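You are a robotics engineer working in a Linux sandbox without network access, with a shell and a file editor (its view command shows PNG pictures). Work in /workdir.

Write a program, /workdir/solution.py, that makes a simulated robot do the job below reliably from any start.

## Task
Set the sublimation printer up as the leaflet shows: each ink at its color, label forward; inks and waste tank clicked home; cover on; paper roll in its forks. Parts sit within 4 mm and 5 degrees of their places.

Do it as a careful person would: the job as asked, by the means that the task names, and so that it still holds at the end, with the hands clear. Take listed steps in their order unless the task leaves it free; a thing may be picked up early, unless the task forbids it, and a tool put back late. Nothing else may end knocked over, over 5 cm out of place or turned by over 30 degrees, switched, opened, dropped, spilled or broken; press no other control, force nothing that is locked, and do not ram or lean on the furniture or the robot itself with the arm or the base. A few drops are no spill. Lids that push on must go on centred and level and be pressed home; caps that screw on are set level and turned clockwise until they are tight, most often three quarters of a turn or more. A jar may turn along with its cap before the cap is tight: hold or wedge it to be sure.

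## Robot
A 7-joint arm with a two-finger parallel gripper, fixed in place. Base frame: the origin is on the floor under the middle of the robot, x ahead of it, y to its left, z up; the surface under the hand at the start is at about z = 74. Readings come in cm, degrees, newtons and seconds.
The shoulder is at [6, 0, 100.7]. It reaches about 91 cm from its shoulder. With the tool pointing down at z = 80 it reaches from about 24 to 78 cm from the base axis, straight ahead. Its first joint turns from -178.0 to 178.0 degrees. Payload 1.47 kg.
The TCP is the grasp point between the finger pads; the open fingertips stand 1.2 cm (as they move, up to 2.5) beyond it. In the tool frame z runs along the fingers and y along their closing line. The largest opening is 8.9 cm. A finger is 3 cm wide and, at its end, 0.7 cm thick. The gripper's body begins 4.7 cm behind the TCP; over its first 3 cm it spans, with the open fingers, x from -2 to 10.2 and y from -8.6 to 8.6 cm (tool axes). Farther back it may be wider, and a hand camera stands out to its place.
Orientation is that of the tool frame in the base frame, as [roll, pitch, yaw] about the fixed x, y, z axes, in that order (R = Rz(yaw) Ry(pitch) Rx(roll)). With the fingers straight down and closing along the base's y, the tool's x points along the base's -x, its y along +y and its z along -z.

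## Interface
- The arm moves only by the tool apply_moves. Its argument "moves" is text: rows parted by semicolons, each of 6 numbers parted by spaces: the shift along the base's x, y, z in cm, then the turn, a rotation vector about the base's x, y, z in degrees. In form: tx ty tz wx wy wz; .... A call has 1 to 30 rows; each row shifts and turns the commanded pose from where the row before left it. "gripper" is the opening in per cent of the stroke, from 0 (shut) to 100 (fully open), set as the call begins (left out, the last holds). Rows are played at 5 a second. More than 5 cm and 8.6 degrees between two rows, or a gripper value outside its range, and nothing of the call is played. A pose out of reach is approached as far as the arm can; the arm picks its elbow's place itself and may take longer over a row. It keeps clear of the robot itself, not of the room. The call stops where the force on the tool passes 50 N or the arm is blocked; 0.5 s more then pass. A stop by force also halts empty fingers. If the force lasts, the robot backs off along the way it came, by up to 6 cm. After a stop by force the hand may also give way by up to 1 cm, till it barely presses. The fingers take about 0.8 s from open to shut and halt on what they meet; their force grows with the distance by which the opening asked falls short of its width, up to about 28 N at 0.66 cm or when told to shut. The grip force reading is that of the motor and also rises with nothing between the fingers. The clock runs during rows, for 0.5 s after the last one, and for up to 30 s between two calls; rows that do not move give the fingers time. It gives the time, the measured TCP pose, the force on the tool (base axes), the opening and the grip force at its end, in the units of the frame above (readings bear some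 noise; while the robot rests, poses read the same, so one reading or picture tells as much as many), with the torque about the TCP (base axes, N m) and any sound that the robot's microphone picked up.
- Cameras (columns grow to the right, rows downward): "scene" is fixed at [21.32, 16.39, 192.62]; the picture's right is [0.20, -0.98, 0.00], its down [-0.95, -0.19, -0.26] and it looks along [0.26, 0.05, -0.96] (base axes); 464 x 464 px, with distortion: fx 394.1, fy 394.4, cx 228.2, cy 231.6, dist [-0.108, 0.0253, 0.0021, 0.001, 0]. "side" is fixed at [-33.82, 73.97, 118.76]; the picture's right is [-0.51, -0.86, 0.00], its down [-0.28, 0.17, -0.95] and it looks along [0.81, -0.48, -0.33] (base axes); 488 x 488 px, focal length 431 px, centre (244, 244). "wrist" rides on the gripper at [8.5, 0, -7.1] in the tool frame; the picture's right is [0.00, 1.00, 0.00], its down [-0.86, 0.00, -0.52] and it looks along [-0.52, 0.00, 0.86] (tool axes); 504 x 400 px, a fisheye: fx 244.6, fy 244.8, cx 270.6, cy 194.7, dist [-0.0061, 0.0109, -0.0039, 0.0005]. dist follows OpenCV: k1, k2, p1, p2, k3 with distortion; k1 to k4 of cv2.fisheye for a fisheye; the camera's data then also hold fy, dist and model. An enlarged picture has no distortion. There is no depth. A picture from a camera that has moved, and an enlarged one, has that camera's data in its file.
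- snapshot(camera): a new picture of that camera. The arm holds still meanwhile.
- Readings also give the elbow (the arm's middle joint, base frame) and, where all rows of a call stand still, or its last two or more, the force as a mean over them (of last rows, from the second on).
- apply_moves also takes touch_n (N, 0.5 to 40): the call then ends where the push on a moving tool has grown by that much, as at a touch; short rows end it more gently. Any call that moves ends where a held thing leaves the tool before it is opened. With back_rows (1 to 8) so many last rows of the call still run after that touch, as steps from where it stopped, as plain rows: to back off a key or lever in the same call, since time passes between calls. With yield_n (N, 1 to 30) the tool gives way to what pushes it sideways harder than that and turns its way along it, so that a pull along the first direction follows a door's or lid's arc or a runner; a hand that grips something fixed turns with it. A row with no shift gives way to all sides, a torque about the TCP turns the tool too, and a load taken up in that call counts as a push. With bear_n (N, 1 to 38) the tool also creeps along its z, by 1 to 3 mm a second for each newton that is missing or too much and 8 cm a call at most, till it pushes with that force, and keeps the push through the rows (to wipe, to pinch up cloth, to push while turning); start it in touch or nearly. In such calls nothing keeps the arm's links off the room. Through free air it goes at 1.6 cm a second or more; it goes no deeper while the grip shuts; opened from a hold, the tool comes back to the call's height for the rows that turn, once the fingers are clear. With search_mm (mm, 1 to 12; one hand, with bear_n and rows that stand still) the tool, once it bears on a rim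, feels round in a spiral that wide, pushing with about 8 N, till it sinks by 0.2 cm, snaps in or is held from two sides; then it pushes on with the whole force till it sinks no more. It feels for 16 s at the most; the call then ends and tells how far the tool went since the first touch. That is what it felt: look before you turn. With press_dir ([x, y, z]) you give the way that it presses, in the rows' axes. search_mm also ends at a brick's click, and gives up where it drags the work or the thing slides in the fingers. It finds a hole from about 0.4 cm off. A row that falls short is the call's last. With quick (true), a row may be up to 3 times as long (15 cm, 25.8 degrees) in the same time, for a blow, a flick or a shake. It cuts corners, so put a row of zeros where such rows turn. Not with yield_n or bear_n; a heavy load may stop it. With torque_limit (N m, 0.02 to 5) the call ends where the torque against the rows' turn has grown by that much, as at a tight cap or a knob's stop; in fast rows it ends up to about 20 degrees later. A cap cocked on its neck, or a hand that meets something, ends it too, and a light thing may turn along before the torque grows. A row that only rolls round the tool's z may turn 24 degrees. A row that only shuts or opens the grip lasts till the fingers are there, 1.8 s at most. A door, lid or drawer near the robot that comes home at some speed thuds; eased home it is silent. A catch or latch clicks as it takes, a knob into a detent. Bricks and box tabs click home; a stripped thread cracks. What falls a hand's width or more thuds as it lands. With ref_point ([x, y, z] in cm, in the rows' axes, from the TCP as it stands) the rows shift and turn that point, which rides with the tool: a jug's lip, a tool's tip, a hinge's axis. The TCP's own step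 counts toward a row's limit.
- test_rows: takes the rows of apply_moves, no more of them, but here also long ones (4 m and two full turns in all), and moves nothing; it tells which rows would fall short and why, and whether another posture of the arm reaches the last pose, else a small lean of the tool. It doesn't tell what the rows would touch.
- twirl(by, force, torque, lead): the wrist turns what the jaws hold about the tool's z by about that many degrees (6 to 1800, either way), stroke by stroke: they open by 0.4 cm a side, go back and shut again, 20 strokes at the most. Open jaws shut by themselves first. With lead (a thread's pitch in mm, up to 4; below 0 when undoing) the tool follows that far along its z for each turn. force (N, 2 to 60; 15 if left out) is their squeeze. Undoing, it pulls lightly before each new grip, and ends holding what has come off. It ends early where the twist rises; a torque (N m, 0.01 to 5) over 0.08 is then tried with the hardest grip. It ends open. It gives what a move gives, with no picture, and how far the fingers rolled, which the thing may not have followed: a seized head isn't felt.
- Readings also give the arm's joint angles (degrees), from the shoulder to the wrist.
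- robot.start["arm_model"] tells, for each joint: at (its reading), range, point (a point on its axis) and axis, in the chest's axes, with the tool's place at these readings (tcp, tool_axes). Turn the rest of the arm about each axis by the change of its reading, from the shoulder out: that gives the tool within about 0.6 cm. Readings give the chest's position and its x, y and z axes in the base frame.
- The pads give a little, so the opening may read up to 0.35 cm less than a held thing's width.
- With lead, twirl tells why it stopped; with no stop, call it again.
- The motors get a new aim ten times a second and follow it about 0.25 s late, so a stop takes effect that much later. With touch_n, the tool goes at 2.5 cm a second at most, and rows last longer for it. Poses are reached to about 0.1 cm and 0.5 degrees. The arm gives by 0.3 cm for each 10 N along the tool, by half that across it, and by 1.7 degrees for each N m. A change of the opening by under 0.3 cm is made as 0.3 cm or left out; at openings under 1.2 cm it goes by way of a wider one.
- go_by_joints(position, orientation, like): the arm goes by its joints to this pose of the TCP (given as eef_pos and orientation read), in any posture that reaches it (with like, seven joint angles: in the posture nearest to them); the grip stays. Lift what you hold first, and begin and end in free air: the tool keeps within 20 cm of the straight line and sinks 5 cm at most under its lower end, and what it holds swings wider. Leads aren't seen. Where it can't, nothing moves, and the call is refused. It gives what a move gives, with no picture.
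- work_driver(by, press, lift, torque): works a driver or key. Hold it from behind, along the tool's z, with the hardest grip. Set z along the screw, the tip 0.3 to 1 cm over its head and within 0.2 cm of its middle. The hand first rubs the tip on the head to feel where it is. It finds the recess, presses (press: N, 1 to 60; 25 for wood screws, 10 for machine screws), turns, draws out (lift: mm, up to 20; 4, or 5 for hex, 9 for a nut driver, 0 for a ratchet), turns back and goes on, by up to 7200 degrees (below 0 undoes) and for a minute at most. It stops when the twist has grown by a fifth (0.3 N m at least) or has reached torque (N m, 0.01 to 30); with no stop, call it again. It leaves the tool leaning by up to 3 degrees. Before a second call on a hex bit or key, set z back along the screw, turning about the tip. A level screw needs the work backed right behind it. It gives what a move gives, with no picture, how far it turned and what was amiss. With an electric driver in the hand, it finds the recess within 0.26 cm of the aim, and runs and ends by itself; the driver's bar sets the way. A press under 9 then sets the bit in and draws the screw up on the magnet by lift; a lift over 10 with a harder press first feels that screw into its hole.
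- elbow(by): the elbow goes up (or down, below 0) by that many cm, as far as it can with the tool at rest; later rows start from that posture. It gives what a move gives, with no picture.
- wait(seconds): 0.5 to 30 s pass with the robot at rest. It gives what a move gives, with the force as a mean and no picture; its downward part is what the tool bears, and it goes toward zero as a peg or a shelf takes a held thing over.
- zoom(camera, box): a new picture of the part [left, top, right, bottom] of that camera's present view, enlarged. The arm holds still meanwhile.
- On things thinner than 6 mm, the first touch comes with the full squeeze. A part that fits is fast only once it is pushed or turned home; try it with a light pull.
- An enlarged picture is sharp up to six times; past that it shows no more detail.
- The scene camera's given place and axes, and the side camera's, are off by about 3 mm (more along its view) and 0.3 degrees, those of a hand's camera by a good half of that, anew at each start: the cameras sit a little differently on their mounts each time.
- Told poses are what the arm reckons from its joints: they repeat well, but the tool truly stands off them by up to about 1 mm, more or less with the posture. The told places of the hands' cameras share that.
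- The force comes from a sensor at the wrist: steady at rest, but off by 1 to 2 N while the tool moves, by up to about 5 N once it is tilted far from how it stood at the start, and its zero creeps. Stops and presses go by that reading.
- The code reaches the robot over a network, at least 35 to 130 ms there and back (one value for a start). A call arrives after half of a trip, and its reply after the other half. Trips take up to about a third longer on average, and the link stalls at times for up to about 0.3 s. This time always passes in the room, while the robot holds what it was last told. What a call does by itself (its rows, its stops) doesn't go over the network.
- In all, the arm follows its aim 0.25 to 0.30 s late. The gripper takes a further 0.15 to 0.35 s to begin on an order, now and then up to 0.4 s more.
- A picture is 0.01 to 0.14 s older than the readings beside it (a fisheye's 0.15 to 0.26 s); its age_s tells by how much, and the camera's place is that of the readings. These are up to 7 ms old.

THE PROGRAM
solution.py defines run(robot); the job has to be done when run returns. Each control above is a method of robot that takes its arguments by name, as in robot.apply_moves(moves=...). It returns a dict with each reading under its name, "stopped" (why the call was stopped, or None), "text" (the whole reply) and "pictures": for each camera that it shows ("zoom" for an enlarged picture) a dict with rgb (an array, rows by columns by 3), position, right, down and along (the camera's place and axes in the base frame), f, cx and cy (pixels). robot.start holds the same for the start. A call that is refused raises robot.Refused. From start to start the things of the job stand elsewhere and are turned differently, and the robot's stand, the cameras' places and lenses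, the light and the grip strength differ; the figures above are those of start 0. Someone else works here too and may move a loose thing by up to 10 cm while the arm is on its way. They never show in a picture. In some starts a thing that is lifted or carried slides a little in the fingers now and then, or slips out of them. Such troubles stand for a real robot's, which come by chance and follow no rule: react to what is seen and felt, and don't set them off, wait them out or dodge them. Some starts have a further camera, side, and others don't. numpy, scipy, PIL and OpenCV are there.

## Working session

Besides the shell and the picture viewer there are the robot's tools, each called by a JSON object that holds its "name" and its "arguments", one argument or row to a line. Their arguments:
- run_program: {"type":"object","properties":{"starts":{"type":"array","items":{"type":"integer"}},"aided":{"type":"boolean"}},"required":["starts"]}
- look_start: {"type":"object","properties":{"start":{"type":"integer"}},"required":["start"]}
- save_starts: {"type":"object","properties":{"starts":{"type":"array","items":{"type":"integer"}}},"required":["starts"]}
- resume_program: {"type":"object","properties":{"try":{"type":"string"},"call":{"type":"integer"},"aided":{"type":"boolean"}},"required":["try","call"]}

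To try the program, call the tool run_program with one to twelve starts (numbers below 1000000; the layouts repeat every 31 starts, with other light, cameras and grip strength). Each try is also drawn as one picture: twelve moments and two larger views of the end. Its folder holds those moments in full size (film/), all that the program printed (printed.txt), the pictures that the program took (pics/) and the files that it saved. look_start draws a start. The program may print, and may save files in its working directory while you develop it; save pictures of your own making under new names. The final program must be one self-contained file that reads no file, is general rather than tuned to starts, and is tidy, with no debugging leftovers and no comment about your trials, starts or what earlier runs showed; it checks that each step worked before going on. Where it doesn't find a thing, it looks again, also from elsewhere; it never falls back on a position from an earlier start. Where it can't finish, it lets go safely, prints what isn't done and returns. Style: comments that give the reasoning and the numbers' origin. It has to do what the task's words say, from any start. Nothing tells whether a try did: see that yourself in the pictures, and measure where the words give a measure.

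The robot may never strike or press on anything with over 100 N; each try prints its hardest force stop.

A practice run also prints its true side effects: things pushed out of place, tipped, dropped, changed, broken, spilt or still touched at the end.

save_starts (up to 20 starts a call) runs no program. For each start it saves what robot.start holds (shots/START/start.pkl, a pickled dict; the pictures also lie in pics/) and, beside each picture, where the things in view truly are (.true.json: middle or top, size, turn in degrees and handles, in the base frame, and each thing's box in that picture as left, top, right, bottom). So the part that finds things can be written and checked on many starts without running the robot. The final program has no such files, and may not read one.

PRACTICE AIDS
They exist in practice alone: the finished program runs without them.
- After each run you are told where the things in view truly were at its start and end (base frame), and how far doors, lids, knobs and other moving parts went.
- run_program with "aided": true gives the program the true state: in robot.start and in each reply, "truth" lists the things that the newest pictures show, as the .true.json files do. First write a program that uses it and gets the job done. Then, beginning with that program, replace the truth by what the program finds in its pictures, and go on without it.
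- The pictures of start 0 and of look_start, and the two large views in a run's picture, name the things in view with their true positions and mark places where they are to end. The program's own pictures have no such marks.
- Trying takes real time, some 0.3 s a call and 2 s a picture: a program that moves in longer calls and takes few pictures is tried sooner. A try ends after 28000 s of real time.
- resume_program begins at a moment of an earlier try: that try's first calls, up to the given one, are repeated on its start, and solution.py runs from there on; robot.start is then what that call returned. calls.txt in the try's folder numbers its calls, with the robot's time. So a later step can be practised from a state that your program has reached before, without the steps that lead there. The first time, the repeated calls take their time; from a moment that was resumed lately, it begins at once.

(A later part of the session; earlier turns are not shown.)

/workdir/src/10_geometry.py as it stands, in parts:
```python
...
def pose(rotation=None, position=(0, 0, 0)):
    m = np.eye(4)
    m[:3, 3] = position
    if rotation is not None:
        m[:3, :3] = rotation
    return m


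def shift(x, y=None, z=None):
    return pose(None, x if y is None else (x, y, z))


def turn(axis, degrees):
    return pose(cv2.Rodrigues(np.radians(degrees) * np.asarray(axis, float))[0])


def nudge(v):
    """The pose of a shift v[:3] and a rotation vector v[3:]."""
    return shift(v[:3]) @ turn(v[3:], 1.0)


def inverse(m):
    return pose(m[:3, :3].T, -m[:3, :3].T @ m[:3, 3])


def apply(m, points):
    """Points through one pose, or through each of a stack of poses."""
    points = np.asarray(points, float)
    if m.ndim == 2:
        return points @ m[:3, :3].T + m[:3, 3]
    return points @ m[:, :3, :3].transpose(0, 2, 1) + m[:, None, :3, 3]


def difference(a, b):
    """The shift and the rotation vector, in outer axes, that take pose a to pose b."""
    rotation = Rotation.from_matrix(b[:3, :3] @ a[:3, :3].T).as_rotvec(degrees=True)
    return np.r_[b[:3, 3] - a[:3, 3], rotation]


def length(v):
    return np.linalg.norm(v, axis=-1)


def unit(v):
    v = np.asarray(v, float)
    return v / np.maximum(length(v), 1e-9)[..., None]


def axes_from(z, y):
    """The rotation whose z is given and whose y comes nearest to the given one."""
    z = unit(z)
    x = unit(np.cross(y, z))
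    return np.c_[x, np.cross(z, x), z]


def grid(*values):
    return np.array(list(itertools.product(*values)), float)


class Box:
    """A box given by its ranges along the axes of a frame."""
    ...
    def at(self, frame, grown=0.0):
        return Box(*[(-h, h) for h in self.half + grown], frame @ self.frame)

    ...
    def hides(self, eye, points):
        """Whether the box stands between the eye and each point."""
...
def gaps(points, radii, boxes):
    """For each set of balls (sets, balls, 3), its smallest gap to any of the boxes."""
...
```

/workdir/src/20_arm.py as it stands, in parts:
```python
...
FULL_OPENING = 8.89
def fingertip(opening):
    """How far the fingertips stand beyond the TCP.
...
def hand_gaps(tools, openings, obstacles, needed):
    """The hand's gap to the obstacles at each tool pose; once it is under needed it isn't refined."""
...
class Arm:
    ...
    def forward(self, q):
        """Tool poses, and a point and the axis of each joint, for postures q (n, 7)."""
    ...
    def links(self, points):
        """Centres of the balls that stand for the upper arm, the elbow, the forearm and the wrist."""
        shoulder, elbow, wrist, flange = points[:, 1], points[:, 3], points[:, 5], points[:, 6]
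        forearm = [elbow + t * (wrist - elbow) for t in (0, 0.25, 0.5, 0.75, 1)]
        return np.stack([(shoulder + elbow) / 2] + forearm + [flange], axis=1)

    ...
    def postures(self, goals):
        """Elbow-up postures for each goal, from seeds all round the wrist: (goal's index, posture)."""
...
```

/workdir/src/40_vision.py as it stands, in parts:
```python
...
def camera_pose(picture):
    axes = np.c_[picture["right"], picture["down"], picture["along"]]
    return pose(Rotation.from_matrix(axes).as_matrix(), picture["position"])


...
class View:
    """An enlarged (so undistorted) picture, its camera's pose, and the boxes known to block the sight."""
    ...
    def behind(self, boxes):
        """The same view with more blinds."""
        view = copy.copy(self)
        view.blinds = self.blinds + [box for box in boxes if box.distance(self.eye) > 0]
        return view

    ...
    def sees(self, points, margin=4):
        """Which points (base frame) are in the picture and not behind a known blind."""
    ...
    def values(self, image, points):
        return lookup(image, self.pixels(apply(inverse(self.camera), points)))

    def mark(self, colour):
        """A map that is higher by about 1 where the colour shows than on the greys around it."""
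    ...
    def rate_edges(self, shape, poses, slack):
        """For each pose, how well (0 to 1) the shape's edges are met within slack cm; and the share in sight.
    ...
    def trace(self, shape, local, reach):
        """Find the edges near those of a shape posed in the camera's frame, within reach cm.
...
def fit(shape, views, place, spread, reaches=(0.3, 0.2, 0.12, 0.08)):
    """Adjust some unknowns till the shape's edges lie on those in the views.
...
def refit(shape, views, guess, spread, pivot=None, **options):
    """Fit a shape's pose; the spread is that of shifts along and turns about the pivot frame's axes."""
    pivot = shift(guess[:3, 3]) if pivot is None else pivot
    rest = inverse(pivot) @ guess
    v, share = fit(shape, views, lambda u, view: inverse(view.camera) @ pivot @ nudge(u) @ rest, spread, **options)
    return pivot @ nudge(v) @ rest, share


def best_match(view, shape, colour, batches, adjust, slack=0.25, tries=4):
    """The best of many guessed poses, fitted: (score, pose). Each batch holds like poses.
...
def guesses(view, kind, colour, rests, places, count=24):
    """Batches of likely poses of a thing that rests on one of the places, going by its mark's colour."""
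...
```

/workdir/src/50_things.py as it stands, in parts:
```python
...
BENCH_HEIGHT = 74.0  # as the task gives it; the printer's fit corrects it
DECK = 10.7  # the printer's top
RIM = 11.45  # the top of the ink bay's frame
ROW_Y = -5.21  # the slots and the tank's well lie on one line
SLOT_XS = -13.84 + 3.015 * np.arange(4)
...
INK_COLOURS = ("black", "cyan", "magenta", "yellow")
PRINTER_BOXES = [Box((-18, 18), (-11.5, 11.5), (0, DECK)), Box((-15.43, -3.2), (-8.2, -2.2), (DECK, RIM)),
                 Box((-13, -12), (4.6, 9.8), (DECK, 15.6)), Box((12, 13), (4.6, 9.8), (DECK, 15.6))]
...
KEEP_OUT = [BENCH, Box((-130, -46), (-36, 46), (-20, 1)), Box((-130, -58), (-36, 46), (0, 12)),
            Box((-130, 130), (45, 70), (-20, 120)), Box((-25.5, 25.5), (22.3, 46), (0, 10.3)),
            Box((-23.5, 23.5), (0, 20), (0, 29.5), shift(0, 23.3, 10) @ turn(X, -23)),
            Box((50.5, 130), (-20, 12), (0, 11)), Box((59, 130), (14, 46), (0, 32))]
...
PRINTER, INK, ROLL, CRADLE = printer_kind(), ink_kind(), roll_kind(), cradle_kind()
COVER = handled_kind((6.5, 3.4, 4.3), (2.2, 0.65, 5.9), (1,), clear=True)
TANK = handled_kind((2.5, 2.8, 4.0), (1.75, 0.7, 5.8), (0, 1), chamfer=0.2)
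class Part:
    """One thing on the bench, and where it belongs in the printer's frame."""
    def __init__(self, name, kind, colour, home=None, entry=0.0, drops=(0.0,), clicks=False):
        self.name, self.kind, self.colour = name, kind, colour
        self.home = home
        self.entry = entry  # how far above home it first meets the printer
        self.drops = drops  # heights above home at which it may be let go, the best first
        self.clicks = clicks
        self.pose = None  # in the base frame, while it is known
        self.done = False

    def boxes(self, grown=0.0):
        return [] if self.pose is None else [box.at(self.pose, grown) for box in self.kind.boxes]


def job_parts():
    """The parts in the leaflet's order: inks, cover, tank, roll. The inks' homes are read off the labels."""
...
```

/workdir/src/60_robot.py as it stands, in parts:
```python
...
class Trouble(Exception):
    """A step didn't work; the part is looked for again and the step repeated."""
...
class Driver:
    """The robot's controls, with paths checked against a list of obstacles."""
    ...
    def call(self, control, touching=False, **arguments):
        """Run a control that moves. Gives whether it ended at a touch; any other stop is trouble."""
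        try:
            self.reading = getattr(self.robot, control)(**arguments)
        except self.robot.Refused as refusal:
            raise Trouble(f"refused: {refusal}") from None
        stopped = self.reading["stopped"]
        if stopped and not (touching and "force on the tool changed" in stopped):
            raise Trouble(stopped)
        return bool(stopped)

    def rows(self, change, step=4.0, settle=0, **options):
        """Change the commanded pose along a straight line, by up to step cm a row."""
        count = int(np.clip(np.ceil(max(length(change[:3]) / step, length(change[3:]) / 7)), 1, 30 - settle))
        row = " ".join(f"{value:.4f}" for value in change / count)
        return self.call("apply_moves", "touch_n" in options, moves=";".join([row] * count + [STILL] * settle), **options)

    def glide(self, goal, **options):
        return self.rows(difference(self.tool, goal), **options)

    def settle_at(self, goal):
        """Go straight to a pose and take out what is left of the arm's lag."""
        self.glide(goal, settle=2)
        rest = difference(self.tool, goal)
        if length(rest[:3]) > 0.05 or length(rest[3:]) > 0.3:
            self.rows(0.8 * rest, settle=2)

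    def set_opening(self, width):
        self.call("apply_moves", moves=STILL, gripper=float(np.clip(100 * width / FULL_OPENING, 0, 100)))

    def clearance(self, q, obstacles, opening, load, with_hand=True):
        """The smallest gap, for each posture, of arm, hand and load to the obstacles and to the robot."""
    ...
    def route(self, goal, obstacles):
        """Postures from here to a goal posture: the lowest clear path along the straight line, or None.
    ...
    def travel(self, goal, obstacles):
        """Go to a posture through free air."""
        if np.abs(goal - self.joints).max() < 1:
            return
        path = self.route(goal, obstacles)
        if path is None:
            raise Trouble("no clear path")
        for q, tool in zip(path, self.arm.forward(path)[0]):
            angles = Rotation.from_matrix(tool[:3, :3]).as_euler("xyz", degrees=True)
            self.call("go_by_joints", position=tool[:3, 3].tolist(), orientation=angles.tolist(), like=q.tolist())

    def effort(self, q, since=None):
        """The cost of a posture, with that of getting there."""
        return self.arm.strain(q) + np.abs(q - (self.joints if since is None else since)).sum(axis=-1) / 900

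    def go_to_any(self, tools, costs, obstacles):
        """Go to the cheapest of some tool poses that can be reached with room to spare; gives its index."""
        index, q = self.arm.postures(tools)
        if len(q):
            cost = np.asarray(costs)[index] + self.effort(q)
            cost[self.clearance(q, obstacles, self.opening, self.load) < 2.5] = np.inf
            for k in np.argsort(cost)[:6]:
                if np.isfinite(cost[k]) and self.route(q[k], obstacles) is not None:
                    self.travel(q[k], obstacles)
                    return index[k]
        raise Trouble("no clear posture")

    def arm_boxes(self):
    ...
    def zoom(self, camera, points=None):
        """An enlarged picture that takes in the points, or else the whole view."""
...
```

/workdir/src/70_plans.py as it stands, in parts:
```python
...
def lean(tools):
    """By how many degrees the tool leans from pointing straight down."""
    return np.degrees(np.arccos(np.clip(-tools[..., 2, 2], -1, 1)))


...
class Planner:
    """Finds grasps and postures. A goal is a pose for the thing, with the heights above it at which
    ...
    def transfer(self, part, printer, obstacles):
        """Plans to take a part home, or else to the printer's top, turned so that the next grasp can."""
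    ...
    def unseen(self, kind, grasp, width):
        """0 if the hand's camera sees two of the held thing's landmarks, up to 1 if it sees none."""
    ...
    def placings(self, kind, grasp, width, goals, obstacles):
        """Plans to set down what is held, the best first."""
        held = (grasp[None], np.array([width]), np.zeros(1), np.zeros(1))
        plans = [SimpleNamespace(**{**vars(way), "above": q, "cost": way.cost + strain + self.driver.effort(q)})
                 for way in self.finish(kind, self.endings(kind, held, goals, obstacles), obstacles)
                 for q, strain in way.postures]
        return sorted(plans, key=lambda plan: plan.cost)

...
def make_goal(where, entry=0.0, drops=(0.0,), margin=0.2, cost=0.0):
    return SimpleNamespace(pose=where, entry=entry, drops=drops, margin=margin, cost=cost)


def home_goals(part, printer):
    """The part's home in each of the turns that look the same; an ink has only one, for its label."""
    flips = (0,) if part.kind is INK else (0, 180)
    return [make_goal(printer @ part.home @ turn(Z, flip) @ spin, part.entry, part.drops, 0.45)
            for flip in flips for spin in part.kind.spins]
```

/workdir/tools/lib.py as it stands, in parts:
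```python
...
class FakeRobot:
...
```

```bash
cd /workdir; cat > src/80_scene.py <<'EOF'
# ----------------------------------------------------------------------------
# Knowing where things are.
# ----------------------------------------------------------------------------

FOUND = 0.45  # a match scores 0.6 to 0.9 on the thing itself
LEVEL = (0.5, 0.5, 0.05, 0.3, 0.3, 5)  # how a thing that stands on a known surface may differ from a guess
LOOSE = (0.5, 0.5, 0.6, 4, 4, 5)  # and one whose support isn't known
DOME = np.array([Z] + [apply(turn(Z, a) @ turn(Y, t), Z) for t in (20, 36, 52) for a in range(0, 360, 30)])


def spread_out(where, reach, step, yaws, centre):
    """Batches of poses near a pose: shifted on a level grid, and one batch for each turn about the centre."""
    steps = grid(*[np.arange(-reach, reach + 0.01, step)] * 2, [0])
    return [np.array([shift(centre + s) @ turn(Z, yaw) @ shift(-centre) @ where for s in steps]) for yaw in yaws]


class Scene:
    """The printer and the parts, as last seen."""

    def __init__(self, driver):
        self.driver = driver
        self.printer = None
        self.parts = job_parts()
        self.cradle = Part("cradle", CRADLE, "wood")

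    def others(self, but):
        return [thing for thing in self.parts + [self.cradle] if thing is not but and thing.pose is not None]

    def obstacles(self, but=None):
        fixed = [box.at(self.printer) for box in PRINTER_BOXES + KEEP_OUT]
        return fixed + [box for thing in self.others(but) for box in thing.boxes()]

    def airspace(self, but=None):
        """The obstacles for a long move, which also stays above anything that may lie on the bench unseen."""
        return self.obstacles(but) + [Box((-46, 52), (-24, 23), (0, 4.5), self.printer)]

    def blinds(self, but=None):
        """What may hide a thing; shrunk a little, so that what lies on it isn't taken for hidden."""
        things = [thing for thing in self.others(but) if thing.kind is not COVER]
        return [box.at(self.printer, -0.1) for box in PRINTER_BOXES] + [box for thing in things for box in thing.boxes(-0.2)]

    def park(self):
        """Draw the arm in, high up and to the side where it hides least of the bench from overhead."""
        driver = self.driver
        camera = camera_pose(driver.cameras["scene"])
        if self.printer is None:
            # The tallest thing near the robot is the printer with its forks, 15.6 cm.
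            obstacles = [Box((-200, 200), (-200, 200), (0, BENCH_HEIGHT + 19))]
            middle = camera[:3, 3] + camera[:3, 2] * (BENCH_HEIGHT - camera[2, 3]) / camera[2, 2]
            points = middle + grid(np.arange(-40, 41, 8), np.arange(-40, 41, 8), [4])
            points = points[length((points - driver.arm.shoulder)[:, :2]) > 28]
        else:
            obstacles = self.airspace()
            points = apply(self.printer, grid(np.arange(-45, 51, 6), np.arange(-22, 23, 5.5), [2]))
        q = np.array([[a, -50, 0, 140, 0, 50, np.clip(driver.joints[6], -150, 150)] for a in range(-130, 131, 10)], float)
        tools, joints, _ = driver.arm.forward(q)
        balls = np.concatenate([driver.arm.links(joints), apply(tools, [(0, 0, 0), (0, 0, -12)])], axis=1) - camera[:3, 3]
        off_ray = length(np.cross(balls[:, :, None], unit(points - camera[:3, 3])))
        cost = 12 * (off_ray < 9).any(axis=1).mean(axis=1) + driver.effort(q)
        room = driver.clearance(q, obstacles, driver.opening, None)
        driver.travel_to_any(q[room > 3][np.argsort(cost[room > 3])], obstacles)

    def look(self, points, distance, prices=0.0, but=None, airspace=None):
        """Take the hand's camera to where it sees the points; prices are those of the dome's directions."""
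        blinds, tools, costs = self.blinds(but), [], []
        for way, price in zip(DOME, prices + np.zeros(len(DOME))):
            eye = points.mean(axis=0) + distance * way
            if np.isfinite(price):
                price += 4 * np.any([box.hides(eye, points) for box in blinds], axis=0).mean()
                for spin in range(0, 360, 45):
                    # Aimed 8 degrees low, so that the target shows above the fingers.
                    tools.append(pose(axes_from(-way, X), eye) @ turn(Z, spin) @ turn(X, -8) @ inverse(self.driver.mount))
                    costs.append(price)
        self.driver.go_to_any(np.array(tools), costs, airspace or self.airspace())
        return self.driver.zoom("wrist", points.mean(axis=0) + 1.35 * (points - points.mean(axis=0)))

    # -- the printer

    def match_printer(self, view, batches, slack):
        def adjust(guess):
            return refit(PRINTER.shape, [view], guess, (1, 1, 0.05, 0.05, 0.05, 3), reaches=slack * np.array([2, 1.3, 0.8, 0.5]))
        return best_match(view, PRINTER.shape, "black", batches, adjust, slack)

    def find_printer(self):
        """Find the printer by its dark ink bay from overhead, or else with the hand's camera; then measure it."""
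        driver, self.printer = self.driver, None
        places = grid(np.arange(-30, 100, 0.7), np.arange(-90, 90, 0.7), [BENCH_HEIGHT])
        places = places[np.abs(length((places - driver.arm.shoulder)[:, :2]) - 52) < 30]
        for bearing in (None, 0, 40, -40, 80, -80):
            if bearing is None:
                self.park()
                view = driver.zoom("scene")
            else:
                ceiling = [Box((-200, 200), (-200, 200), (0, BENCH_HEIGHT + 19))]
                driver.travel(np.array([bearing, -35, 0, 115, 0, 55, 0.0]), ceiling)
                view = driver.zoom("wrist")
            score, found = self.match_printer(view, guesses(view, PRINTER, "black", PRINTER.rests, places), 0.6)
            if score > 0.55:
                self.printer = found
                return self.measure_printer()
        raise Trouble("the printer isn't to be seen")

    def measure_printer(self):
        """Fit the printer and the hand camera's seat together, from three sides; read the slots' colours."""
        driver = self.driver
        driver.mount_error = np.eye(4)
        views = []
        for x, side in ((-8, (-0.5, -0.3)), (0, (0, -0.6)), (8, (0.5, -0.3))):
            points = apply(self.printer, grid((x - 8, x + 8), (-10, 3), [DECK]))
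            prices = 4 * length((DOME @ self.printer[:3, :3])[:, :2] - side)
            view = self.look(points, 26, prices).behind(self.blinds())
            score, found = self.match_printer(view, spread_out(self.printer, 1.5, 0.3, (-1, 0, 1), self.printer[:3, 3]), 0.25)
            if score < FOUND:
                raise Trouble("the printer isn't where it seemed to be")
            self.printer = found
            views.append(view)

        def place(v, view):
            return inverse(view.tool @ nudge(v[:6]) @ inverse(view.tool) @ view.camera) @ self.printer @ nudge(v[6:])

        # The spreads: the camera's seat as the data sheet gives it; the printer stands level.
        v, _ = fit(PRINTER.shape, views, place, [0.17] * 6 + [0.5, 0.5, 0.3, 0.05, 0.05, 1], (0.5, 0.3, 0.2, 0.12, 0.08))
        driver.mount_error, self.printer = nudge(v[:6]), self.printer @ nudge(v[6:])
        shades = np.zeros((4, 4))
        for view, (slot, x), (ink, colour) in itertools.product(views, enumerate(SLOT_XS), enumerate(INK_COLOURS)):
            label = apply(self.printer, grid(x + np.linspace(-0.8, 0.8, 5), np.linspace(-10.6, -9.4, 5), [DECK]))
            if colour != "black" and view.sees(label).all():  # black gets the slot that is left
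                shades[ink, slot] += view.values(view.mark(colour), label).mean()
        slots = max(itertools.permutations(range(4)), key=lambda order: shades[range(4), order].sum())
        if shades[range(4), slots][1:].min() < 0.15:
            raise Trouble("the slots' colours can't be read")
        for part in self.parts:
            if part.kind is INK:
                part.home = shift(SLOT_XS[slots[INK_COLOURS.index(part.colour)]], ROW_Y, RIM - part.entry)
        # From left to right, so that the hand always has empty slots under it.
        self.parts[:4] = sorted(self.parts[:4], key=lambda part: part.home[0, 3])

    # -- the parts

    def match(self, part, view, batches, spread, earlier=()):
        view = view.behind(self.blinds(part))

        def adjust(guess):
            return refit(part.kind.shape, [view] + [old.behind(self.blinds(part)) for old in earlier], guess, spread)
        return best_match(view, part.kind.shape, part.colour, batches, adjust)

    def confirm(self, part, view, earlier=()):
        """Fit a part near where it is thought to be; gives whether it is there."""
        yaws = (-2, 0, 2) if part.kind.yaw_step < 6 else (-6, 0, 6)
        batches = spread_out(part.pose, 0.75, 0.25, yaws, apply(part.pose, part.kind.middle))
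        score, found = self.match(part, view, batches, LOOSE, earlier)
        if part.level:
            level = self.match(part, view, batches, LEVEL, earlier)
            if level[0] > score - 0.12:
                score, found = level
            elif score > FOUND:
                part.level = False
        if score > FOUND:
            part.put(found)
        return score > FOUND

    def places(self, on_printer):
        """Where a loose thing may rest, on a grid: on the bench round the printer, or on its top."""
        places = grid(np.arange(-48, 52, 0.35), np.arange(-25, 24, 0.35), [0])
        under = (np.abs(places[:, :2]) < (18, 11.5)).all(axis=1)
        return apply(self.printer, places[under] + DECK * Z if on_printer else places[~under])

    def recognise(self, part, views, anyhow):
        """Search views for a part, lying the usual way on the bench, or anyhow and also on the printer."""
        kind, best = part.kind, (FOUND, None)
        rests = kind.rests if anyhow else kind.rests[:1]
        if kind is ROLL:
            rests = rests + [shift(0, 0, 0.9) @ rests[0]]  # on its cradle
        solids = self.blinds(part) + [box for thing in self.others(part) if thing.kind is COVER for box in thing.boxes()]
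        for view, on_printer in itertools.product(views, (False, True) if anyhow else (False,)):
            places = self.places(on_printer)
            places = places[view.behind(self.blinds(part)).sees(places + apply(rests[0], kind.mark)[2] * Z)]
            if not len(places):
                continue
            batches = guesses(view, kind, part.colour, rests, places)
            # Two things can't be in one place; only roll and cradle have boxes that overlap.
            inner = kind.middle + 0.6 * (kind.surface - kind.middle)
            batches = [poses for poses in batches
                       if kind is CRADLE or gaps(apply(poses[len(poses) // 2], inner)[None], 0.0, solids)[0] > 0]
            best = max(best, self.match(part, view, batches, LEVEL), key=lambda pair: pair[0])
        if best[1] is not None:
            part.put(best[1])
            part.level, part.facing_known = kind is not ROLL, False
        return best[1] is not None

    def survey(self):
        """Look over the bench from overhead, in six enlarged pictures, for all loose things."""
        driver = self.driver
        self.park()
        driver.scene_error = np.eye(4)
        view = driver.zoom("scene", apply(self.printer, grid((-20, 20), (-13, 13), [DECK]))).behind(self.blinds())
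        score, found = self.match_printer(view, spread_out(self.printer, 1.5, 0.3, [0], self.printer[:3, 3]), 0.3)
        if score < FOUND:
            self.printer = None
            raise Trouble("the printer isn't where it was")
        driver.scene_error = self.printer @ inverse(found)  # the overhead camera is off by up to 1 cm at the bench
        ring = np.array([(21 * np.cos(a), 17 * np.sin(a), 2) for a in np.arange(12) * np.pi / 6])
        views = [driver.zoom("scene", apply(self.printer, ring + middle)) for middle in grid((-32, 0, 32), (-11, 11), [0])]
        # The black things come last, when the others can no longer be mistaken for them.
        loose = sorted((thing for thing in self.parts + [self.cradle] if not thing.done),
                       key=lambda thing: (thing.colour == "black", thing.kind is INK))
        for thing in loose:
            if thing.pose is not None:
                points = apply(thing.pose, thing.kind.surface)
                view = max(views, key=lambda view: view.behind(self.blinds(thing)).sees(points).mean())
                known = thing.pose
                thing.pose = known if self.confirm(thing, view) else None  # the hand's camera saw it better
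        for anyhow, thing in itertools.product((False, True), loose):
            if thing.pose is None and not (anyhow and thing is self.cradle):
                self.recognise(thing, views, anyhow)

    def search(self, part):
        """Find a part that has got lost: from overhead, then with the hand's camera all round the printer."""
        self.survey()
        for x, y in ((-9, 17), (9, 17), (-25, 8), (-25, -10), (25, 8), (25, -10), (-9, -18), (9, -18), (0, 0),
                     (-38, 10), (-38, -12), (38, 10), (38, -12)):
            if part.pose is not None:
                return
            points = apply(self.printer, grid((x - 9, x + 9), (y - 5, y + 5), [1 if x or y else DECK + 1]))
            try:
                view = self.look(points, 34)
            except Trouble:
                continue
            if not self.recognise(part, [view], False):
                self.recognise(part, [view], True)
        if part.pose is None:
            raise Trouble("it isn't to be seen")

    def read_label(self, part, view):
        """Tell an ink's front from its back by the narrow side in view: the label is white, the case dark."""
        eye = apply(inverse(part.pose), view.eye)
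        side = np.sign(eye[1])
        zones = [apply(part.pose, grid(np.linspace(-0.7, 0.7, 7), [2.5 * side], heights))
                 for heights in (np.linspace(2.8, 5.2, 9), np.linspace(0.5, 1.9, 5))]
        zones.append(apply(part.pose, grid([1.1 * np.sign(eye[0])], np.linspace(-2, 2, 5), np.linspace(4.2, 5.2, 3))))
        view = view.behind(self.blinds(part))
        label, foot, flank = (view.values(view.log, zone[view.sees(zone)]).max(axis=1) for zone in zones)
        case = foot if len(foot) > 15 else flank
        if (abs(eye[1]) - 2.5) / length(eye) < 0.2 or len(label) < 25 or not len(case):
            return
        contrast = np.percentile(label, 80) - np.median(case)
        if not 0.25 < contrast < 0.45:
            part.facing_known = True
            if (contrast > 0.35) != (side < 0):
                part.pose = part.pose @ turn(Z, 180)

    def inspect(self, part):
        """Look at a part from near by, and measure it; gives the view."""
        points = apply(part.pose, part.kind.surface)
        points = points[points[:, 2] > points[:, 2].max() - 3.5]  # the rest may be in the printer
        prices = 2 * np.abs(DOME[:, 2] - 0.85)  # a slant shows heights too
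        if part.kind is INK and not part.facing_known:
            sideways = np.abs(DOME @ part.pose[:3, 1])
            prices = np.where(sideways > 0.33, 3 * np.maximum(0.6 - sideways, 0), 6.0)
            points = np.vstack([points, apply(part.pose, grid((-0.5, 0.5), (-2.6, 2.6), np.linspace(3, 5, 6)))])
        view = self.look(points, 21 + np.ptp(part.kind.surface, axis=0).max() / 2.2, prices, part)
        if not self.confirm(part, view) and not self.recognise(part, [self.driver.zoom("wrist")], False):
            part.pose = None
            raise Trouble("it isn't where it was")
        if part.kind is INK and not part.facing_known:
            self.read_label(part, view)
        return view

    def offset(self, part):
        """How a part differs from its home: shift (printer's axes) and angle, symmetries allowed for."""
        local = inverse(self.printer @ part.home) @ part.pose
        flips = (0,) if part.kind is INK else (0, 180)
        angle = min(length(difference(turn(Z, flip), local)[3:]) for flip in flips)
        return apply(local, part.kind.middle) - part.kind.middle, angle
EOF
cat > src/90_job.py <<'EOF'
# ----------------------------------------------------------------------------
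# The job.
# ----------------------------------------------------------------------------

TOUCH = 6.0  # N; well over the 1 to 2 N by which the force reading is off in motion


class Job:
    def __init__(self, robot):
        self.driver = Driver(robot)
        self.scene = Scene(self.driver)
        self.planner = Planner(self.driver)
        self.held = None  # the part in the fingers, the tool's pose in its frame, its width, where it lay

    def hold(self, part, grasp, width, origin):
        self.held = SimpleNamespace(part=part, grasp=grasp, width=width, origin=origin)
        self.driver.load = apply(inverse(grasp), part.kind.surface)

    def let_go(self):
        self.held = self.driver.load = None

    def check_grip(self):
        if abs(self.driver.opening - self.held.width) > 0.45:
            raise Trouble("it isn't in the fingers")

    def rise(self, least=0.0):
        """Go straight up till the hand and its load are clear of everything."""
        driver = self.driver
        obstacles = self.scene.airspace(self.held and self.held.part)
        heights = least + np.arange(0, 13, 2)
        tools = np.array([shift(0, 0, h) @ driver.tool for h in heights])
        room = hand_gaps(tools, [driver.opening], obstacles, 2.2)
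        if self.held:
            room = np.minimum(room, gaps(apply(tools, driver.load), 0.0, obstacles))
        best = np.argmax(np.minimum(room, 2.2))
        if heights[best]:
            driver.glide(tools[best], step=1.5)

    def take(self, part, view):
        """Plan, go over the part, look once more, take it and lift it; gives the goal it was taken for."""
        driver, scene = self.driver, self.scene
        plans = self.planner.transfer(part, scene.printer, scene.obstacles(part))
        if not plans:
            raise Trouble("there is no way to take it")
        driver.set_opening(min(plans[0].width + SPARE_OPENING, FULL_OPENING))
        plan = plans[driver.travel_to_any([plan.hover for plan in plans], scene.airspace())]
        driver.set_opening(min(plan.width + SPARE_OPENING, FULL_OPENING))
        planned = part.pose
        points = apply(planned, part.kind.middle + 1.3 * (part.kind.surface - part.kind.middle))
        if not scene.confirm(part, driver.zoom("wrist", points), [view]):
            raise Trouble("it has been moved")
        start = part.pose @ inverse(planned) @ plan.start
        if hand_gaps(start[None], [plan.width, driver.opening], scene.obstacles(part), 0.0)[0] < 0:
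            raise Trouble("it doesn't lie as planned")
        driver.settle_at(shift(0, 0, driver.tool[2, 3] - start[2, 3]) @ start)
        if driver.glide(start, touch_n=TOUCH):
            raise Trouble("the hand met something on its way down")
        driver.settle_at(start)
        driver.set_opening(0)
        self.hold(part, inverse(part.pose) @ start, plan.width, part.pose)
        self.check_grip()
        driver.rows(np.array([0, 0, 1.5, 0, 0, 0]), step=0.5)
        self.rise(4)
        self.check_grip()
        return plan.goal

    def look_in_hand(self):
        """Measure how the held part sits. The pads fix all but a slide along them and a turn between them."""
        driver, held = self.driver, self.held
        self.check_grip()
        kind, tool = held.part.kind, driver.tool
        where = tool @ inverse(held.grasp)
        view = driver.zoom("wrist", apply(where, kind.middle + 1.3 * (kind.surface - kind.middle)))
        tool = view.tool
        pivot = tool @ shift(0, 0, fingertip(held.width) - 1.0)
        rest = inverse(pivot) @ tool @ inverse(held.grasp)
        slides = [shift(s) for s in grid(np.arange(-1.5, 1.6, 0.25), [0], np.arange(-1.5, 1.6, 0.25))]
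        rated = []
        for angle in range(-36, 37, 4):
            poses = pivot @ np.array(slides) @ turn(Y, angle) @ rest
            scores = view.rate_edges(kind.shape, poses, 0.12)[0]
            rated.append((scores.max(), poses[scores.argmax()]))
        best = (0.0, None)
        for bonus, guess in [(0.05, pivot @ rest)] + [(0.0, pair[1]) for pair in sorted(rated, key=lambda pair: -pair[0])[:4]]:
            found, share = refit(kind.shape, [view], guess, (0.3, 0.05, 0.3, 0.5, 3, 0.5), pivot)
            score = (share + view.rate_edges(kind.shape, found[None], 0.05)[0][0]) / 2 + bonus
            best = max(best, (score, found), key=lambda pair: pair[0])
        if best[0] > 0.4:
            self.hold(held.part, inverse(best[1]) @ tool, held.width, held.origin)

    def carry(self, goals):
        """Bring the held part over one of the goals; gives the plan."""
        held = self.held
        plans = self.planner.placings(held.part.kind, held.grasp, held.width, goals, self.scene.obstacles(held.part))
        if not plans:
            raise Trouble("it can't be set down the way it is held")
        return plans[self.driver.travel_to_any([plan.above for plan in plans], self.scene.airspace(held.part))]

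    def set_down(self, goals):
        """Carry the held part to one of the goals, lower it till it bears or is deep enough, and let go."""
        driver, part = self.driver, self.held.part
        self.look_in_hand()
        plan = self.carry(goals)
        goal = plan.goal

        def tool_at(height):
            return shift(0, 0, height) @ goal.pose @ self.held.grasp

        for _ in range(3):
            self.look_in_hand()
            if hand_gaps(tool_at(plan.drop)[None], [self.held.width], self.scene.obstacles(part), 0.0)[0] < 0:
                raise Trouble("it has turned in the fingers")
            driver.settle_at(tool_at(goal.entry + 1.0))
            # Where it is to rest on something, aim a little lower, so that the touch ends the move.
            driver.glide(tool_at(plan.drop or -0.4), touch_n=TOUCH, step=0.25)
            self.check_grip()
            height = (driver.tool @ inverse(self.held.grasp))[2, 3] - goal.pose[2, 3]
            if height < max(plan.drop + 0.45, goal.entry - 1.0 if plan.drop else 0):
                break
            driver.rows(np.array([0, 0, goal.entry + 2.0 - height, 0, 0, 0]), step=1.0)
        else:
            raise Trouble("it doesn't go in")
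        where = shift(0, 0, height if plan.drop else 0) @ goal.pose
        driver.set_opening(self.held.width + RELEASE_OPENING)
        self.let_go()
        part.put(where)
        part.level = not goal.entry
        self.rise(3)

    def press(self, part):
        """Push a part down with the shut fingertips, in short steps, till its catch clicks."""
        driver, scene = self.driver, self.scene
        top = scene.printer @ part.home @ shift(0, 0, part.kind.top)
        proud = scene.offset(part)[0][2]
        turns = grid(range(0, 360, 30), (0, 10, -10, 20, -20))
        ends = np.array([top @ turn(Z, yaw) @ turn(X, 180 + tilt) @ shift(0, 0, -fingertip(0)) for yaw, tilt in turns])
        good = hand_gaps(ends, [0], scene.obstacles(part), 0.25) >= 0.25
        driver.set_opening(0)
        end = ends[good][driver.go_to_any(shift(0, 0, proud + 3.5) @ ends[good], np.abs(turns[good, 1]) / 15, scene.airspace())]
        driver.settle_at(shift(0, 0, proud + 1.0) @ end)
        unloaded = driver.reading["wrist_force"][2]
        driver.glide(end, touch_n=TOUCH, step=0.3)
        clicked = bool(driver.reading.get("heard"))
        for _ in range(25):
            force = driver.reading["wrist_force"][2] - unloaded
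            # Catches take up to 35 N, and the robot stops at 50. A step of 0.1 cm adds 3.3 N at most.
            if clicked or force > 40:
                break
            driver.rows(np.array([0, 0, -np.clip((43 - force) / 33, 0.1, 0.5), 0, 0, 0]), step=0.25)
            clicked = bool(driver.reading.get("heard"))
        height = driver.tool[2, 3] - end[2, 3]
        part.clicked = clicked or height < 0.15
        part.put(scene.printer @ part.home @ shift(0, 0, 0 if part.clicked else height))
        driver.rows(np.array([0, 0, 3.0, 0, 0, 0]), step=1.0)
        self.rise(1)

    def advance(self, part):
        """Look at a part and do the next thing that it needs."""
        scene = self.scene
        if part.pose is None:
            scene.search(part)
        self.driver.set_opening(FULL_OPENING)
        view = scene.inspect(part)
        if part.kind is INK and not part.facing_known:
            return
        miss, angle = scene.offset(part)
        # The task allows 4 mm and 5 degrees; 1 mm and 1 degree are kept for what the camera may be off.
        if length(miss) < 0.3 and angle < 4 and (part.clicked or not part.clicks):
            part.done = True
        elif part.clicks and length(miss[:2]) < 0.5 and angle < 8 and miss[2] < part.entry - 0.4:
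            self.press(part)
        else:
            part.clicked = False
            goal = self.take(part, view)
            self.set_down(home_goals(part, scene.printer) if goal.entry else [goal])

    def recover(self):
        """After trouble: get clear, and put what is still held back where it lay."""
        driver, held = self.driver, self.held
        driver.call("wait", seconds=0.5)
        if held and abs(driver.opening - held.width) > 0.45:
            held.part.pose = None
            self.let_go()
            driver.set_opening(min(max(driver.opening, held.width) + RELEASE_OPENING, FULL_OPENING))
        if self.scene.printer is not None:
            self.rise()
        if self.held:
            self.set_down([make_goal(held.origin, margin=0.1)])

    def install(self, part):
        """Work on a part till it is seen to be in place."""
        scene, upset = self.scene, False
        for _ in range(16):
            try:
                if upset:
                    self.recover()
                if scene.printer is None:
                    scene.find_printer()
                if upset:
                    scene.survey()
                upset = False
                self.advance(part)
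                if part.done:
                    return
            except Trouble as trouble:
                print(f"{part.name}: {trouble}")
                upset = True

    def work(self):
        scene = self.scene
        scene.find_printer()
        scene.survey()
        for part in scene.parts:
            self.install(part)
            if not part.done:
                break
        scene.park()
        missing = [part.name for part in scene.parts if not part.done]
        print("Not done: " + ", ".join(missing) if missing else "The printer is set up.")


def run(robot):
    Job(robot).work()
EOF
python - <<'EOF'
def sub(f,a,b):
    s=open(f).read(); assert s.count(a)==1,(f,a,s.count(a)); open(f,'w').write(s.replace(a,b))
sub('src/50_things.py','''        self.done = False

''','''        self.level = True  # it stands on a level surface of known height
        self.facing_known = False  # an ink's label has been seen, or its back
        self.clicked = self.done = False

    def put(self, where):
        """Note its pose; a roll's spin about its own axis means nothing."""
        self.pose = where if self.kind is not ROLL else pose(
            axes_from(np.cross(where[:3, 0], np.cross(Z, where[:3, 0])), np.cross(Z, where[:3, 0])), where[:3, 3])

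''')
sub('src/60_robot.py','''        index, q = self.arm.postures(tools)
        if len(q):
            cost = np.asarray(costs)[index] + self.effort(q)
            cost[self.clearance(q, obstacles, self.opening, self.load) < 2.5] = np.inf
            for k in np.argsort(cost)[:6]:
                if np.isfinite(cost[k]) and self.route(q[k], obstacles) is not None:
                    self.travel(q[k], obstacles)
                    return index[k]
        raise Trouble("no clear posture")
''','''        index, q = self.arm.postures(tools)
        order = np.argsort(np.asarray(costs)[index] + self.effort(q))[:150]
        order = order[self.clearance(q[order], obstacles, self.opening, self.load) > 2.0]
        return index[order[self.travel_to_any(q[order], obstacles)]]
''')
sub('src/60_robot.py','''        if np.abs(goal - self.joints).max() < 1:
            return
        path = self.route(goal, obstacles)
        if path is None:
            raise Trouble("no clear path")
''','''        if np.abs(goal - self.joints).max() < 1:
            return
        path = self.route(goal, obstacles)
        if path is None:
            raise NoWay("no clear path")
''')
sub('src/60_robot.py','''    def effort(self''','''    def travel_to_any(self, goals, obstacles):
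        """Go to the first of some postures to which there is a way; gives its index."""
        for index, goal in enumerate(goals[:10]):
            try:
                self.travel(goal, obstacles)
                return index
            except NoWay:
                continue
        raise NoWay("the arm finds no way there")

    def effort(self''')
sub('src/60_robot.py','''raise Trouble(f"refused''','''raise NoWay(f"refused''')
sub('src/60_robot.py','''STILL = ''','''class NoWay(Trouble):
    """A move wasn't begun."""


STILL = ''')
EOF
cat > tools/trace.py <<'EOF'


# ---- development tracing (not part of the final program) ----
import pickle as _pk, time as _tm, os as _os, traceback as _tb
_log = open('log.txt', 'w'); _views = []; _state = {}
np.set_printoptions(precision=2, suppress=True, linewidth=200)
def _say(*a):
    d = _state.get('driver')
    print(f"[{d.reading['time'] if d else 0:.0f}]", *a, file=_log, flush=True)
def _wrap(cls, name, after=None, before=None):
    old = getattr(cls, name)
    def new(self, *a, **k):
        if before: before(self, *a, **k)
        r = old(self, *a, **k)
        if after: after(self, r, *a, **k)
        return r
    setattr(cls, name, new)
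_oldview = View.__init__
def _vinit(self, picture, camera, blinds=()):
    _oldview(self, picture, camera, blinds); self.number = len(_views)
    _views.append(dict(f=picture['f'], cx=picture['cx'], cy=picture['cy'], jpg=cv2.imencode('.png', picture['rgb'])[1], camera=camera, blinds=[(b.half, b.frame) for b in blinds], marks=[]))
View.__init__ = _vinit
def _rel(P):
    pr = _state['job'].scene.printer
    if P is None: return None
    L = P if pr is None else inverse(pr) @ P
    return np.r_[L[:3, 3], Rotation.from_matrix(L[:3, :3]).as_euler('xyz', degrees=True)] if abs(L[2, 0]) < .9 else np.r_[L[:3, 3], L[:3, 2]]
def _kind(k): return {id(INK): 'INK', id(COVER): 'COVER', id(TANK): 'TANK', id(ROLL): 'ROLL', id(CRADLE): 'CRADLE', id(PRINTER): 'PRINTER'}[id(k)]
import warnings; warnings.simplefilter('ignore', UserWarning)
_wrap(Job, '__init__', lambda s, r, robot: _state.update(driver=s.driver, job=s))
def _call_after(s, r, control, touching=False, **k):
    rd = s.reading
    if rd.get('heard') or rd['stopped'] or length(np.array(rd['wrist_force'])) > 8:
        _say('   ', control, 'z %.2f' % rd['eef_pos'][2], 'F', np.array(rd['wrist_force']), 'w %.2f' % rd['width'], rd.get('heard') or '', (rd['stopped'] or '')[:40])
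    if control == 'go_by_joints' and np.abs(np.array(k['like']) - s.joints).max() > 8: _say('    joints off', np.array(k['like']), s.joints)
    if 'fall' in rd['text'] or 'short' in rd['text']: _say('    TEXT', rd['text'][:300])
_wrap(Driver, 'call', _call_after)
_oldtravel = Driver.travel
def _travel(s, goal, obstacles):
    try: _oldtravel(s, goal, obstacles)
    except Trouble as t: _say('    travel failed', t, s.joints.round(), goal.round()); raise
Driver.travel = _travel
def _match_after(s, r, part, view, batches, spread, earlier=()):
    if r[1] is not None:
        _views[view.number]['marks'].append((_kind(part.kind), part.name, r[0], r[1]))
        if r[0] > 0.25: _say('  match', part.name, 'v%d' % view.number, 'level' if spread is LEVEL else 'loose', '%.2f' % r[0], _rel(r[1]))
_wrap(Scene, 'match', _match_after)
def _mp(s, r, view, *a):
    if r[1] is not None: _views[view.number]['marks'].append(('PRINTER', 'printer', r[0], r[1]))
    _say('  printer v%d %.2f' % (view.number, r[0]), _rel(r[1]))
_wrap(Scene, 'match_printer', _mp)
_wrap(Scene, 'measure_printer', lambda s, r: _say('printer', difference(np.eye(4), s.printer), 'mount', difference(np.eye(4), s.driver.mount_error), [p.name for p in s.parts[:4]]))
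_wrap(Scene, 'survey', lambda s, r: [_say('  survey', p.name, _rel(p.pose)) for p in s.parts + [s.cradle]], lambda s: _say('SURVEY'))
_wrap(Scene, 'confirm', lambda s, r, part, *a: r or _say('  NOT confirmed', part.name))
_wrap(Scene, 'read_label', lambda s, r, part, view: _say('  label', part.facing_known, 'x up' if part.pose[2, 0] > .9 else _rel(part.pose)))
_wrap(Scene, 'offset', lambda s, r, part: length(r[0]) < 5 and _say('  offset', part.name, r[0], '%.1f deg' % r[1]))
_wrap(Planner, 'transfer', lambda s, r, part, *a: _say('PLAN', part.name, len(r), *([] if not r else ['cost %.1f w %.1f lean %.0f/%.0f drop %.1f' % (r[0].cost, r[0].width, lean(r[0].start), lean(r[0].end), r[0].drop), 'home' if r[0].goal.entry else _rel(r[0].goal.pose), r[0].hover.round(), r[0].above.round()])))
def _lih_before(s): _state['g'] = s.held.grasp
def _lih(s, r):
    _views[-1]['marks'].append((_kind(s.held.part.kind), 'held', 1.0, s.driver.tool @ inverse(s.held.grasp))); _views[-1]['before'] = s.driver.tool @ inverse(_state['g']); _views[-1]['tool'] = s.driver.tool; _views[-1]['width'] = s.held.width
    m = shift(s.held.part.kind.middle)
    _say('  in hand v%d' % (len(_views) - 1), difference(inverse(_state['g']) @ m, inverse(s.held.grasp) @ m), 'w %.2f' % s.driver.opening)
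_wrap(Job, 'look_in_hand', _lih, _lih_before)
for _n in ('take', 'set_down', 'press', 'recover', 'advance'):
    _wrap(Job, _n, None, lambda s, *a, _n=_n: _say(_n.upper(), getattr(a[0], 'name', '') if a else ''))
_print = print
def print(*a, **k):
    _print(*a, **k)
    if 'file' not in k: _say('>>>', *a)
_run = run
def run(robot):
    try: _run(robot)
    except Exception: _say(_tb.format_exc()); raise
    finally: _pk.dump(_views, open('views.pkl', 'wb')); _say('cpu %.0f' % _tm.process_time())
EOF
cat > tools/build.sh <<'EOF'
#!/bin/bash
cd /workdir
cat src/[0-9]*.py | python -c "import sys;print(sys.stdin.read().rstrip())" > solution.py
[ "$1" = final ] || cat tools/trace.py >> solution.py
python -m py_compile solution.py && wc -l solution.py
EOF
chmod +x tools/build.sh; tail -c 50 src/*.py | cat -A | grep -c '^\$$'; tools/build.sh
```

```text
22
1695 solution.py
```

{"name": "run_program", "arguments": {
  "starts": [1]
}}

```text
start 1: the program crashed; ended at 2 s after 2 calls; force stops 0; side effects: none; picture: runs/011_start1/film.png
truly, at the start (base frame, cm): ink bay cover middle [40.6, 50.4, 76.9], turned 137.0 degrees; transfer paper roll middle [72.8, -7.6, 77.7], turned 72.0 degrees; waste ink tank middle [54.0, -3.3, 76.9], turned -88.0 degrees; black ink cartridge middle [23.1, 41.7, 75.1], turned -28.0 degrees; cyan ink cartridge middle [21.9, 29.0, 75.1], turned 173.0 degrees; magenta ink cartridge middle [35.9, 39.9, 75.1], turned -13.0 degrees; yellow ink cartridge middle [30.6, 19.6, 75.1], turned -37.0 degrees; roll cradle middle [72.8, -7.6, 75.1], turned -18.0 degrees; sublimation printer middle [54.7, 20.7, 81.8], turned -45.0 degrees
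truly, at the end (base frame, cm): ink bay cover middle [40.6, 50.4, 76.9], turned 137.0 degrees; transfer paper roll middle [72.8, -7.6, 77.7], turned 72.0 degrees; waste ink tank middle [54.0, -3.3, 76.9], turned -88.0 degrees; black ink cartridge middle [23.1, 41.7, 75.1], turned -28.0 degrees; cyan ink cartridge middle [21.9, 29.0, 75.1], turned 173.0 degrees; magenta ink cartridge middle [35.9, 39.9, 75.1], turned -13.0 degrees; yellow ink cartridge middle [30.6, 19.6, 75.1], turned -37.0 degrees
Traceback (most recent call last):
  File "solution.py", line 1693, in run
    try: _run(robot)
         ~~~~^^^^^^^
  File "solution.py", line 1621, in run
    Job(robot).work()
    ~~~~~~~~~~~~~~~^^
  File "solution.py", line 1609, in work
    scene.find_printer()
    ~~~~~~~~~~~~~~~~~~^^
  File "solution.py", line 1224, in find_printer
    return self.measure_printer()
           ~~~~~~~~~~~~~~~~~~~~^^
  File "solution.py", line 1635, in new
    r = old(self, *a, **k)
  File "solution.py", line 1235, in measure_printer
    view = self.look(points, 26, prices).behind(self.blinds())
           ~~~~~~~~~^^^^^^^^^^^^^^^^^^^^
  File "solution.py", line 1198, in look
    self.driver.go_to_any(np.array(tools), costs, airspace or self.airspace())
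    ~~~~~~~~~~~~~~~~~~~~~^^^^^^^^^^^^^^^^^^^^^^^^^^^^^^^^^^^^^^^^^^^^^^^^^^^^^
  File "solution.py", line 892, in go_to_any
    return index[order[self.travel_to_any(q[order], obstacles)]]
                       ~~~~~~~~~~~~~~~~~~^^^^^^^^^^^^^^^^^^^^^
  File "solution.py", line 881, in travel_to_any
    raise NoWay("the arm finds no way there")
<run_path>.NoWay: the arm finds no way there
```

```bash
cd /workdir; cat runs/011_start1/log.txt | head -20; wc -l src/*
```

```text
[2]   printer v0 0.86 [ 54.41  21.09  73.93  -0.02   0.02 -44.86]
[2]     travel failed no clear path [-91. -50.   0. 140.   1.  50. 150.] [ 76.   6.  -2. 125. -55.  82. 141.]
[2]     travel failed no clear path [-91. -50.   0. 140.   1.  50. 150.] [ 73. -15.  -1. 148. -66.  65. 102.]
[2]     travel failed no clear path [-91. -50.   0. 140.   1.  50. 150.] [  32.  -33.   -2.  151.    6.   38. -114.]
[2]     travel failed no clear path [-91. -50.   0. 140.   1.  50. 150.] [   5.  -29.    8.  148. -136.  -28.   62.]
[2]     travel failed no clear path [-91. -50.   0. 140.   1.  50. 150.] [ 43. -31.  -0. 150. -23.  38. -43.]
[2]     travel failed no clear path [-91. -50.   0. 140.   1.  50. 150.] [  39.  -18.   -0.  131.  -10.   57. -137.]
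[2]     travel failed no clear path [-91. -50.   0. 140.   1.  50. 150.] [ 37. -31.   5. 150. -19.  37. -47.]
[2]     travel failed no clear path [-91. -50.   0. 140.   1.  50. 150.] [ 57. -13.  14. 144. -59.  66. 155.]
[2]     travel failed no clear path [-91. -50.   0. 140.   1.  50. 150.] [ 59. -30. -16. 145. 149. -25. 148.]
[2]     travel failed no clear path [-91. -50.   0. 140.   1.  50. 150.] [ 48. -16.  22. 148. -62.  60.  99.]
[2] Traceback (most recent call last):
  File "solution.py", line 1693, in run
    try: _run(robot)
         ~~~~^^^^^^^
  File "solution.py", line 1621, in run
    Job(robot).work()
    ~~~~~~~~~~~~~~~^^
  File "solution.py", line 1609, in work
    scene.find_printer()
  122 src/10_geometry.py
  137 src/20_arm.py
   94 src/30_shapes.py
  257 src/40_vision.py
  135 src/50_things.py
  184 src/60_robot.py
  195 src/70_plans.py
  274 src/80_scene.py
  223 src/90_job.py
 1621 total
```

```bash
cd /workdir; cat > /tmp/t5.py <<'EOF'
exec(open('/workdir/tools/lib.py').read())
d=Driver(FakeRobot(1))
for q2,q4,q6 in ((-50,140,50),(-25,115,90),(-25,120,70),(-24,110,100),(-24,105,100),(-24,100,104)):
    q=np.array([[a,q2,0,q4,0,q6,0] for a in range(-130,131,10)],float)
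    t,P,_=d.arm.forward(q); print(q2,q4,q6,t[13,:3,3].round(),lean(t[13]).round(),P[13,5].round(),d.clearance(q,[],8.9,None).min().round(1))
EOF
python /tmp/t5.py
```

```text
-50 140 50 [ 43.  -0. 117.] 40.0 [ 21.  -0. 131.] -7.3
-25 115 90 [ 40.  -0. 113.] 0.0 [ 33.  -0. 137.] -8.1
-25 120 70 [ 47.  -0. 112.] 15.0 [ 33.  -0. 134.] -7.7
-24 110 100 [ 37.  -0. 114.] 6.0 [ 33.  -0. 140.] -8.2
-24 105 100 [ 39.  -0. 118.] 1.0 [ 31.  -0. 143.] -9.0
-24 100 104 [ 38.  -0. 121.] 0.0 [ 30.  -0. 145.] -10.0
```

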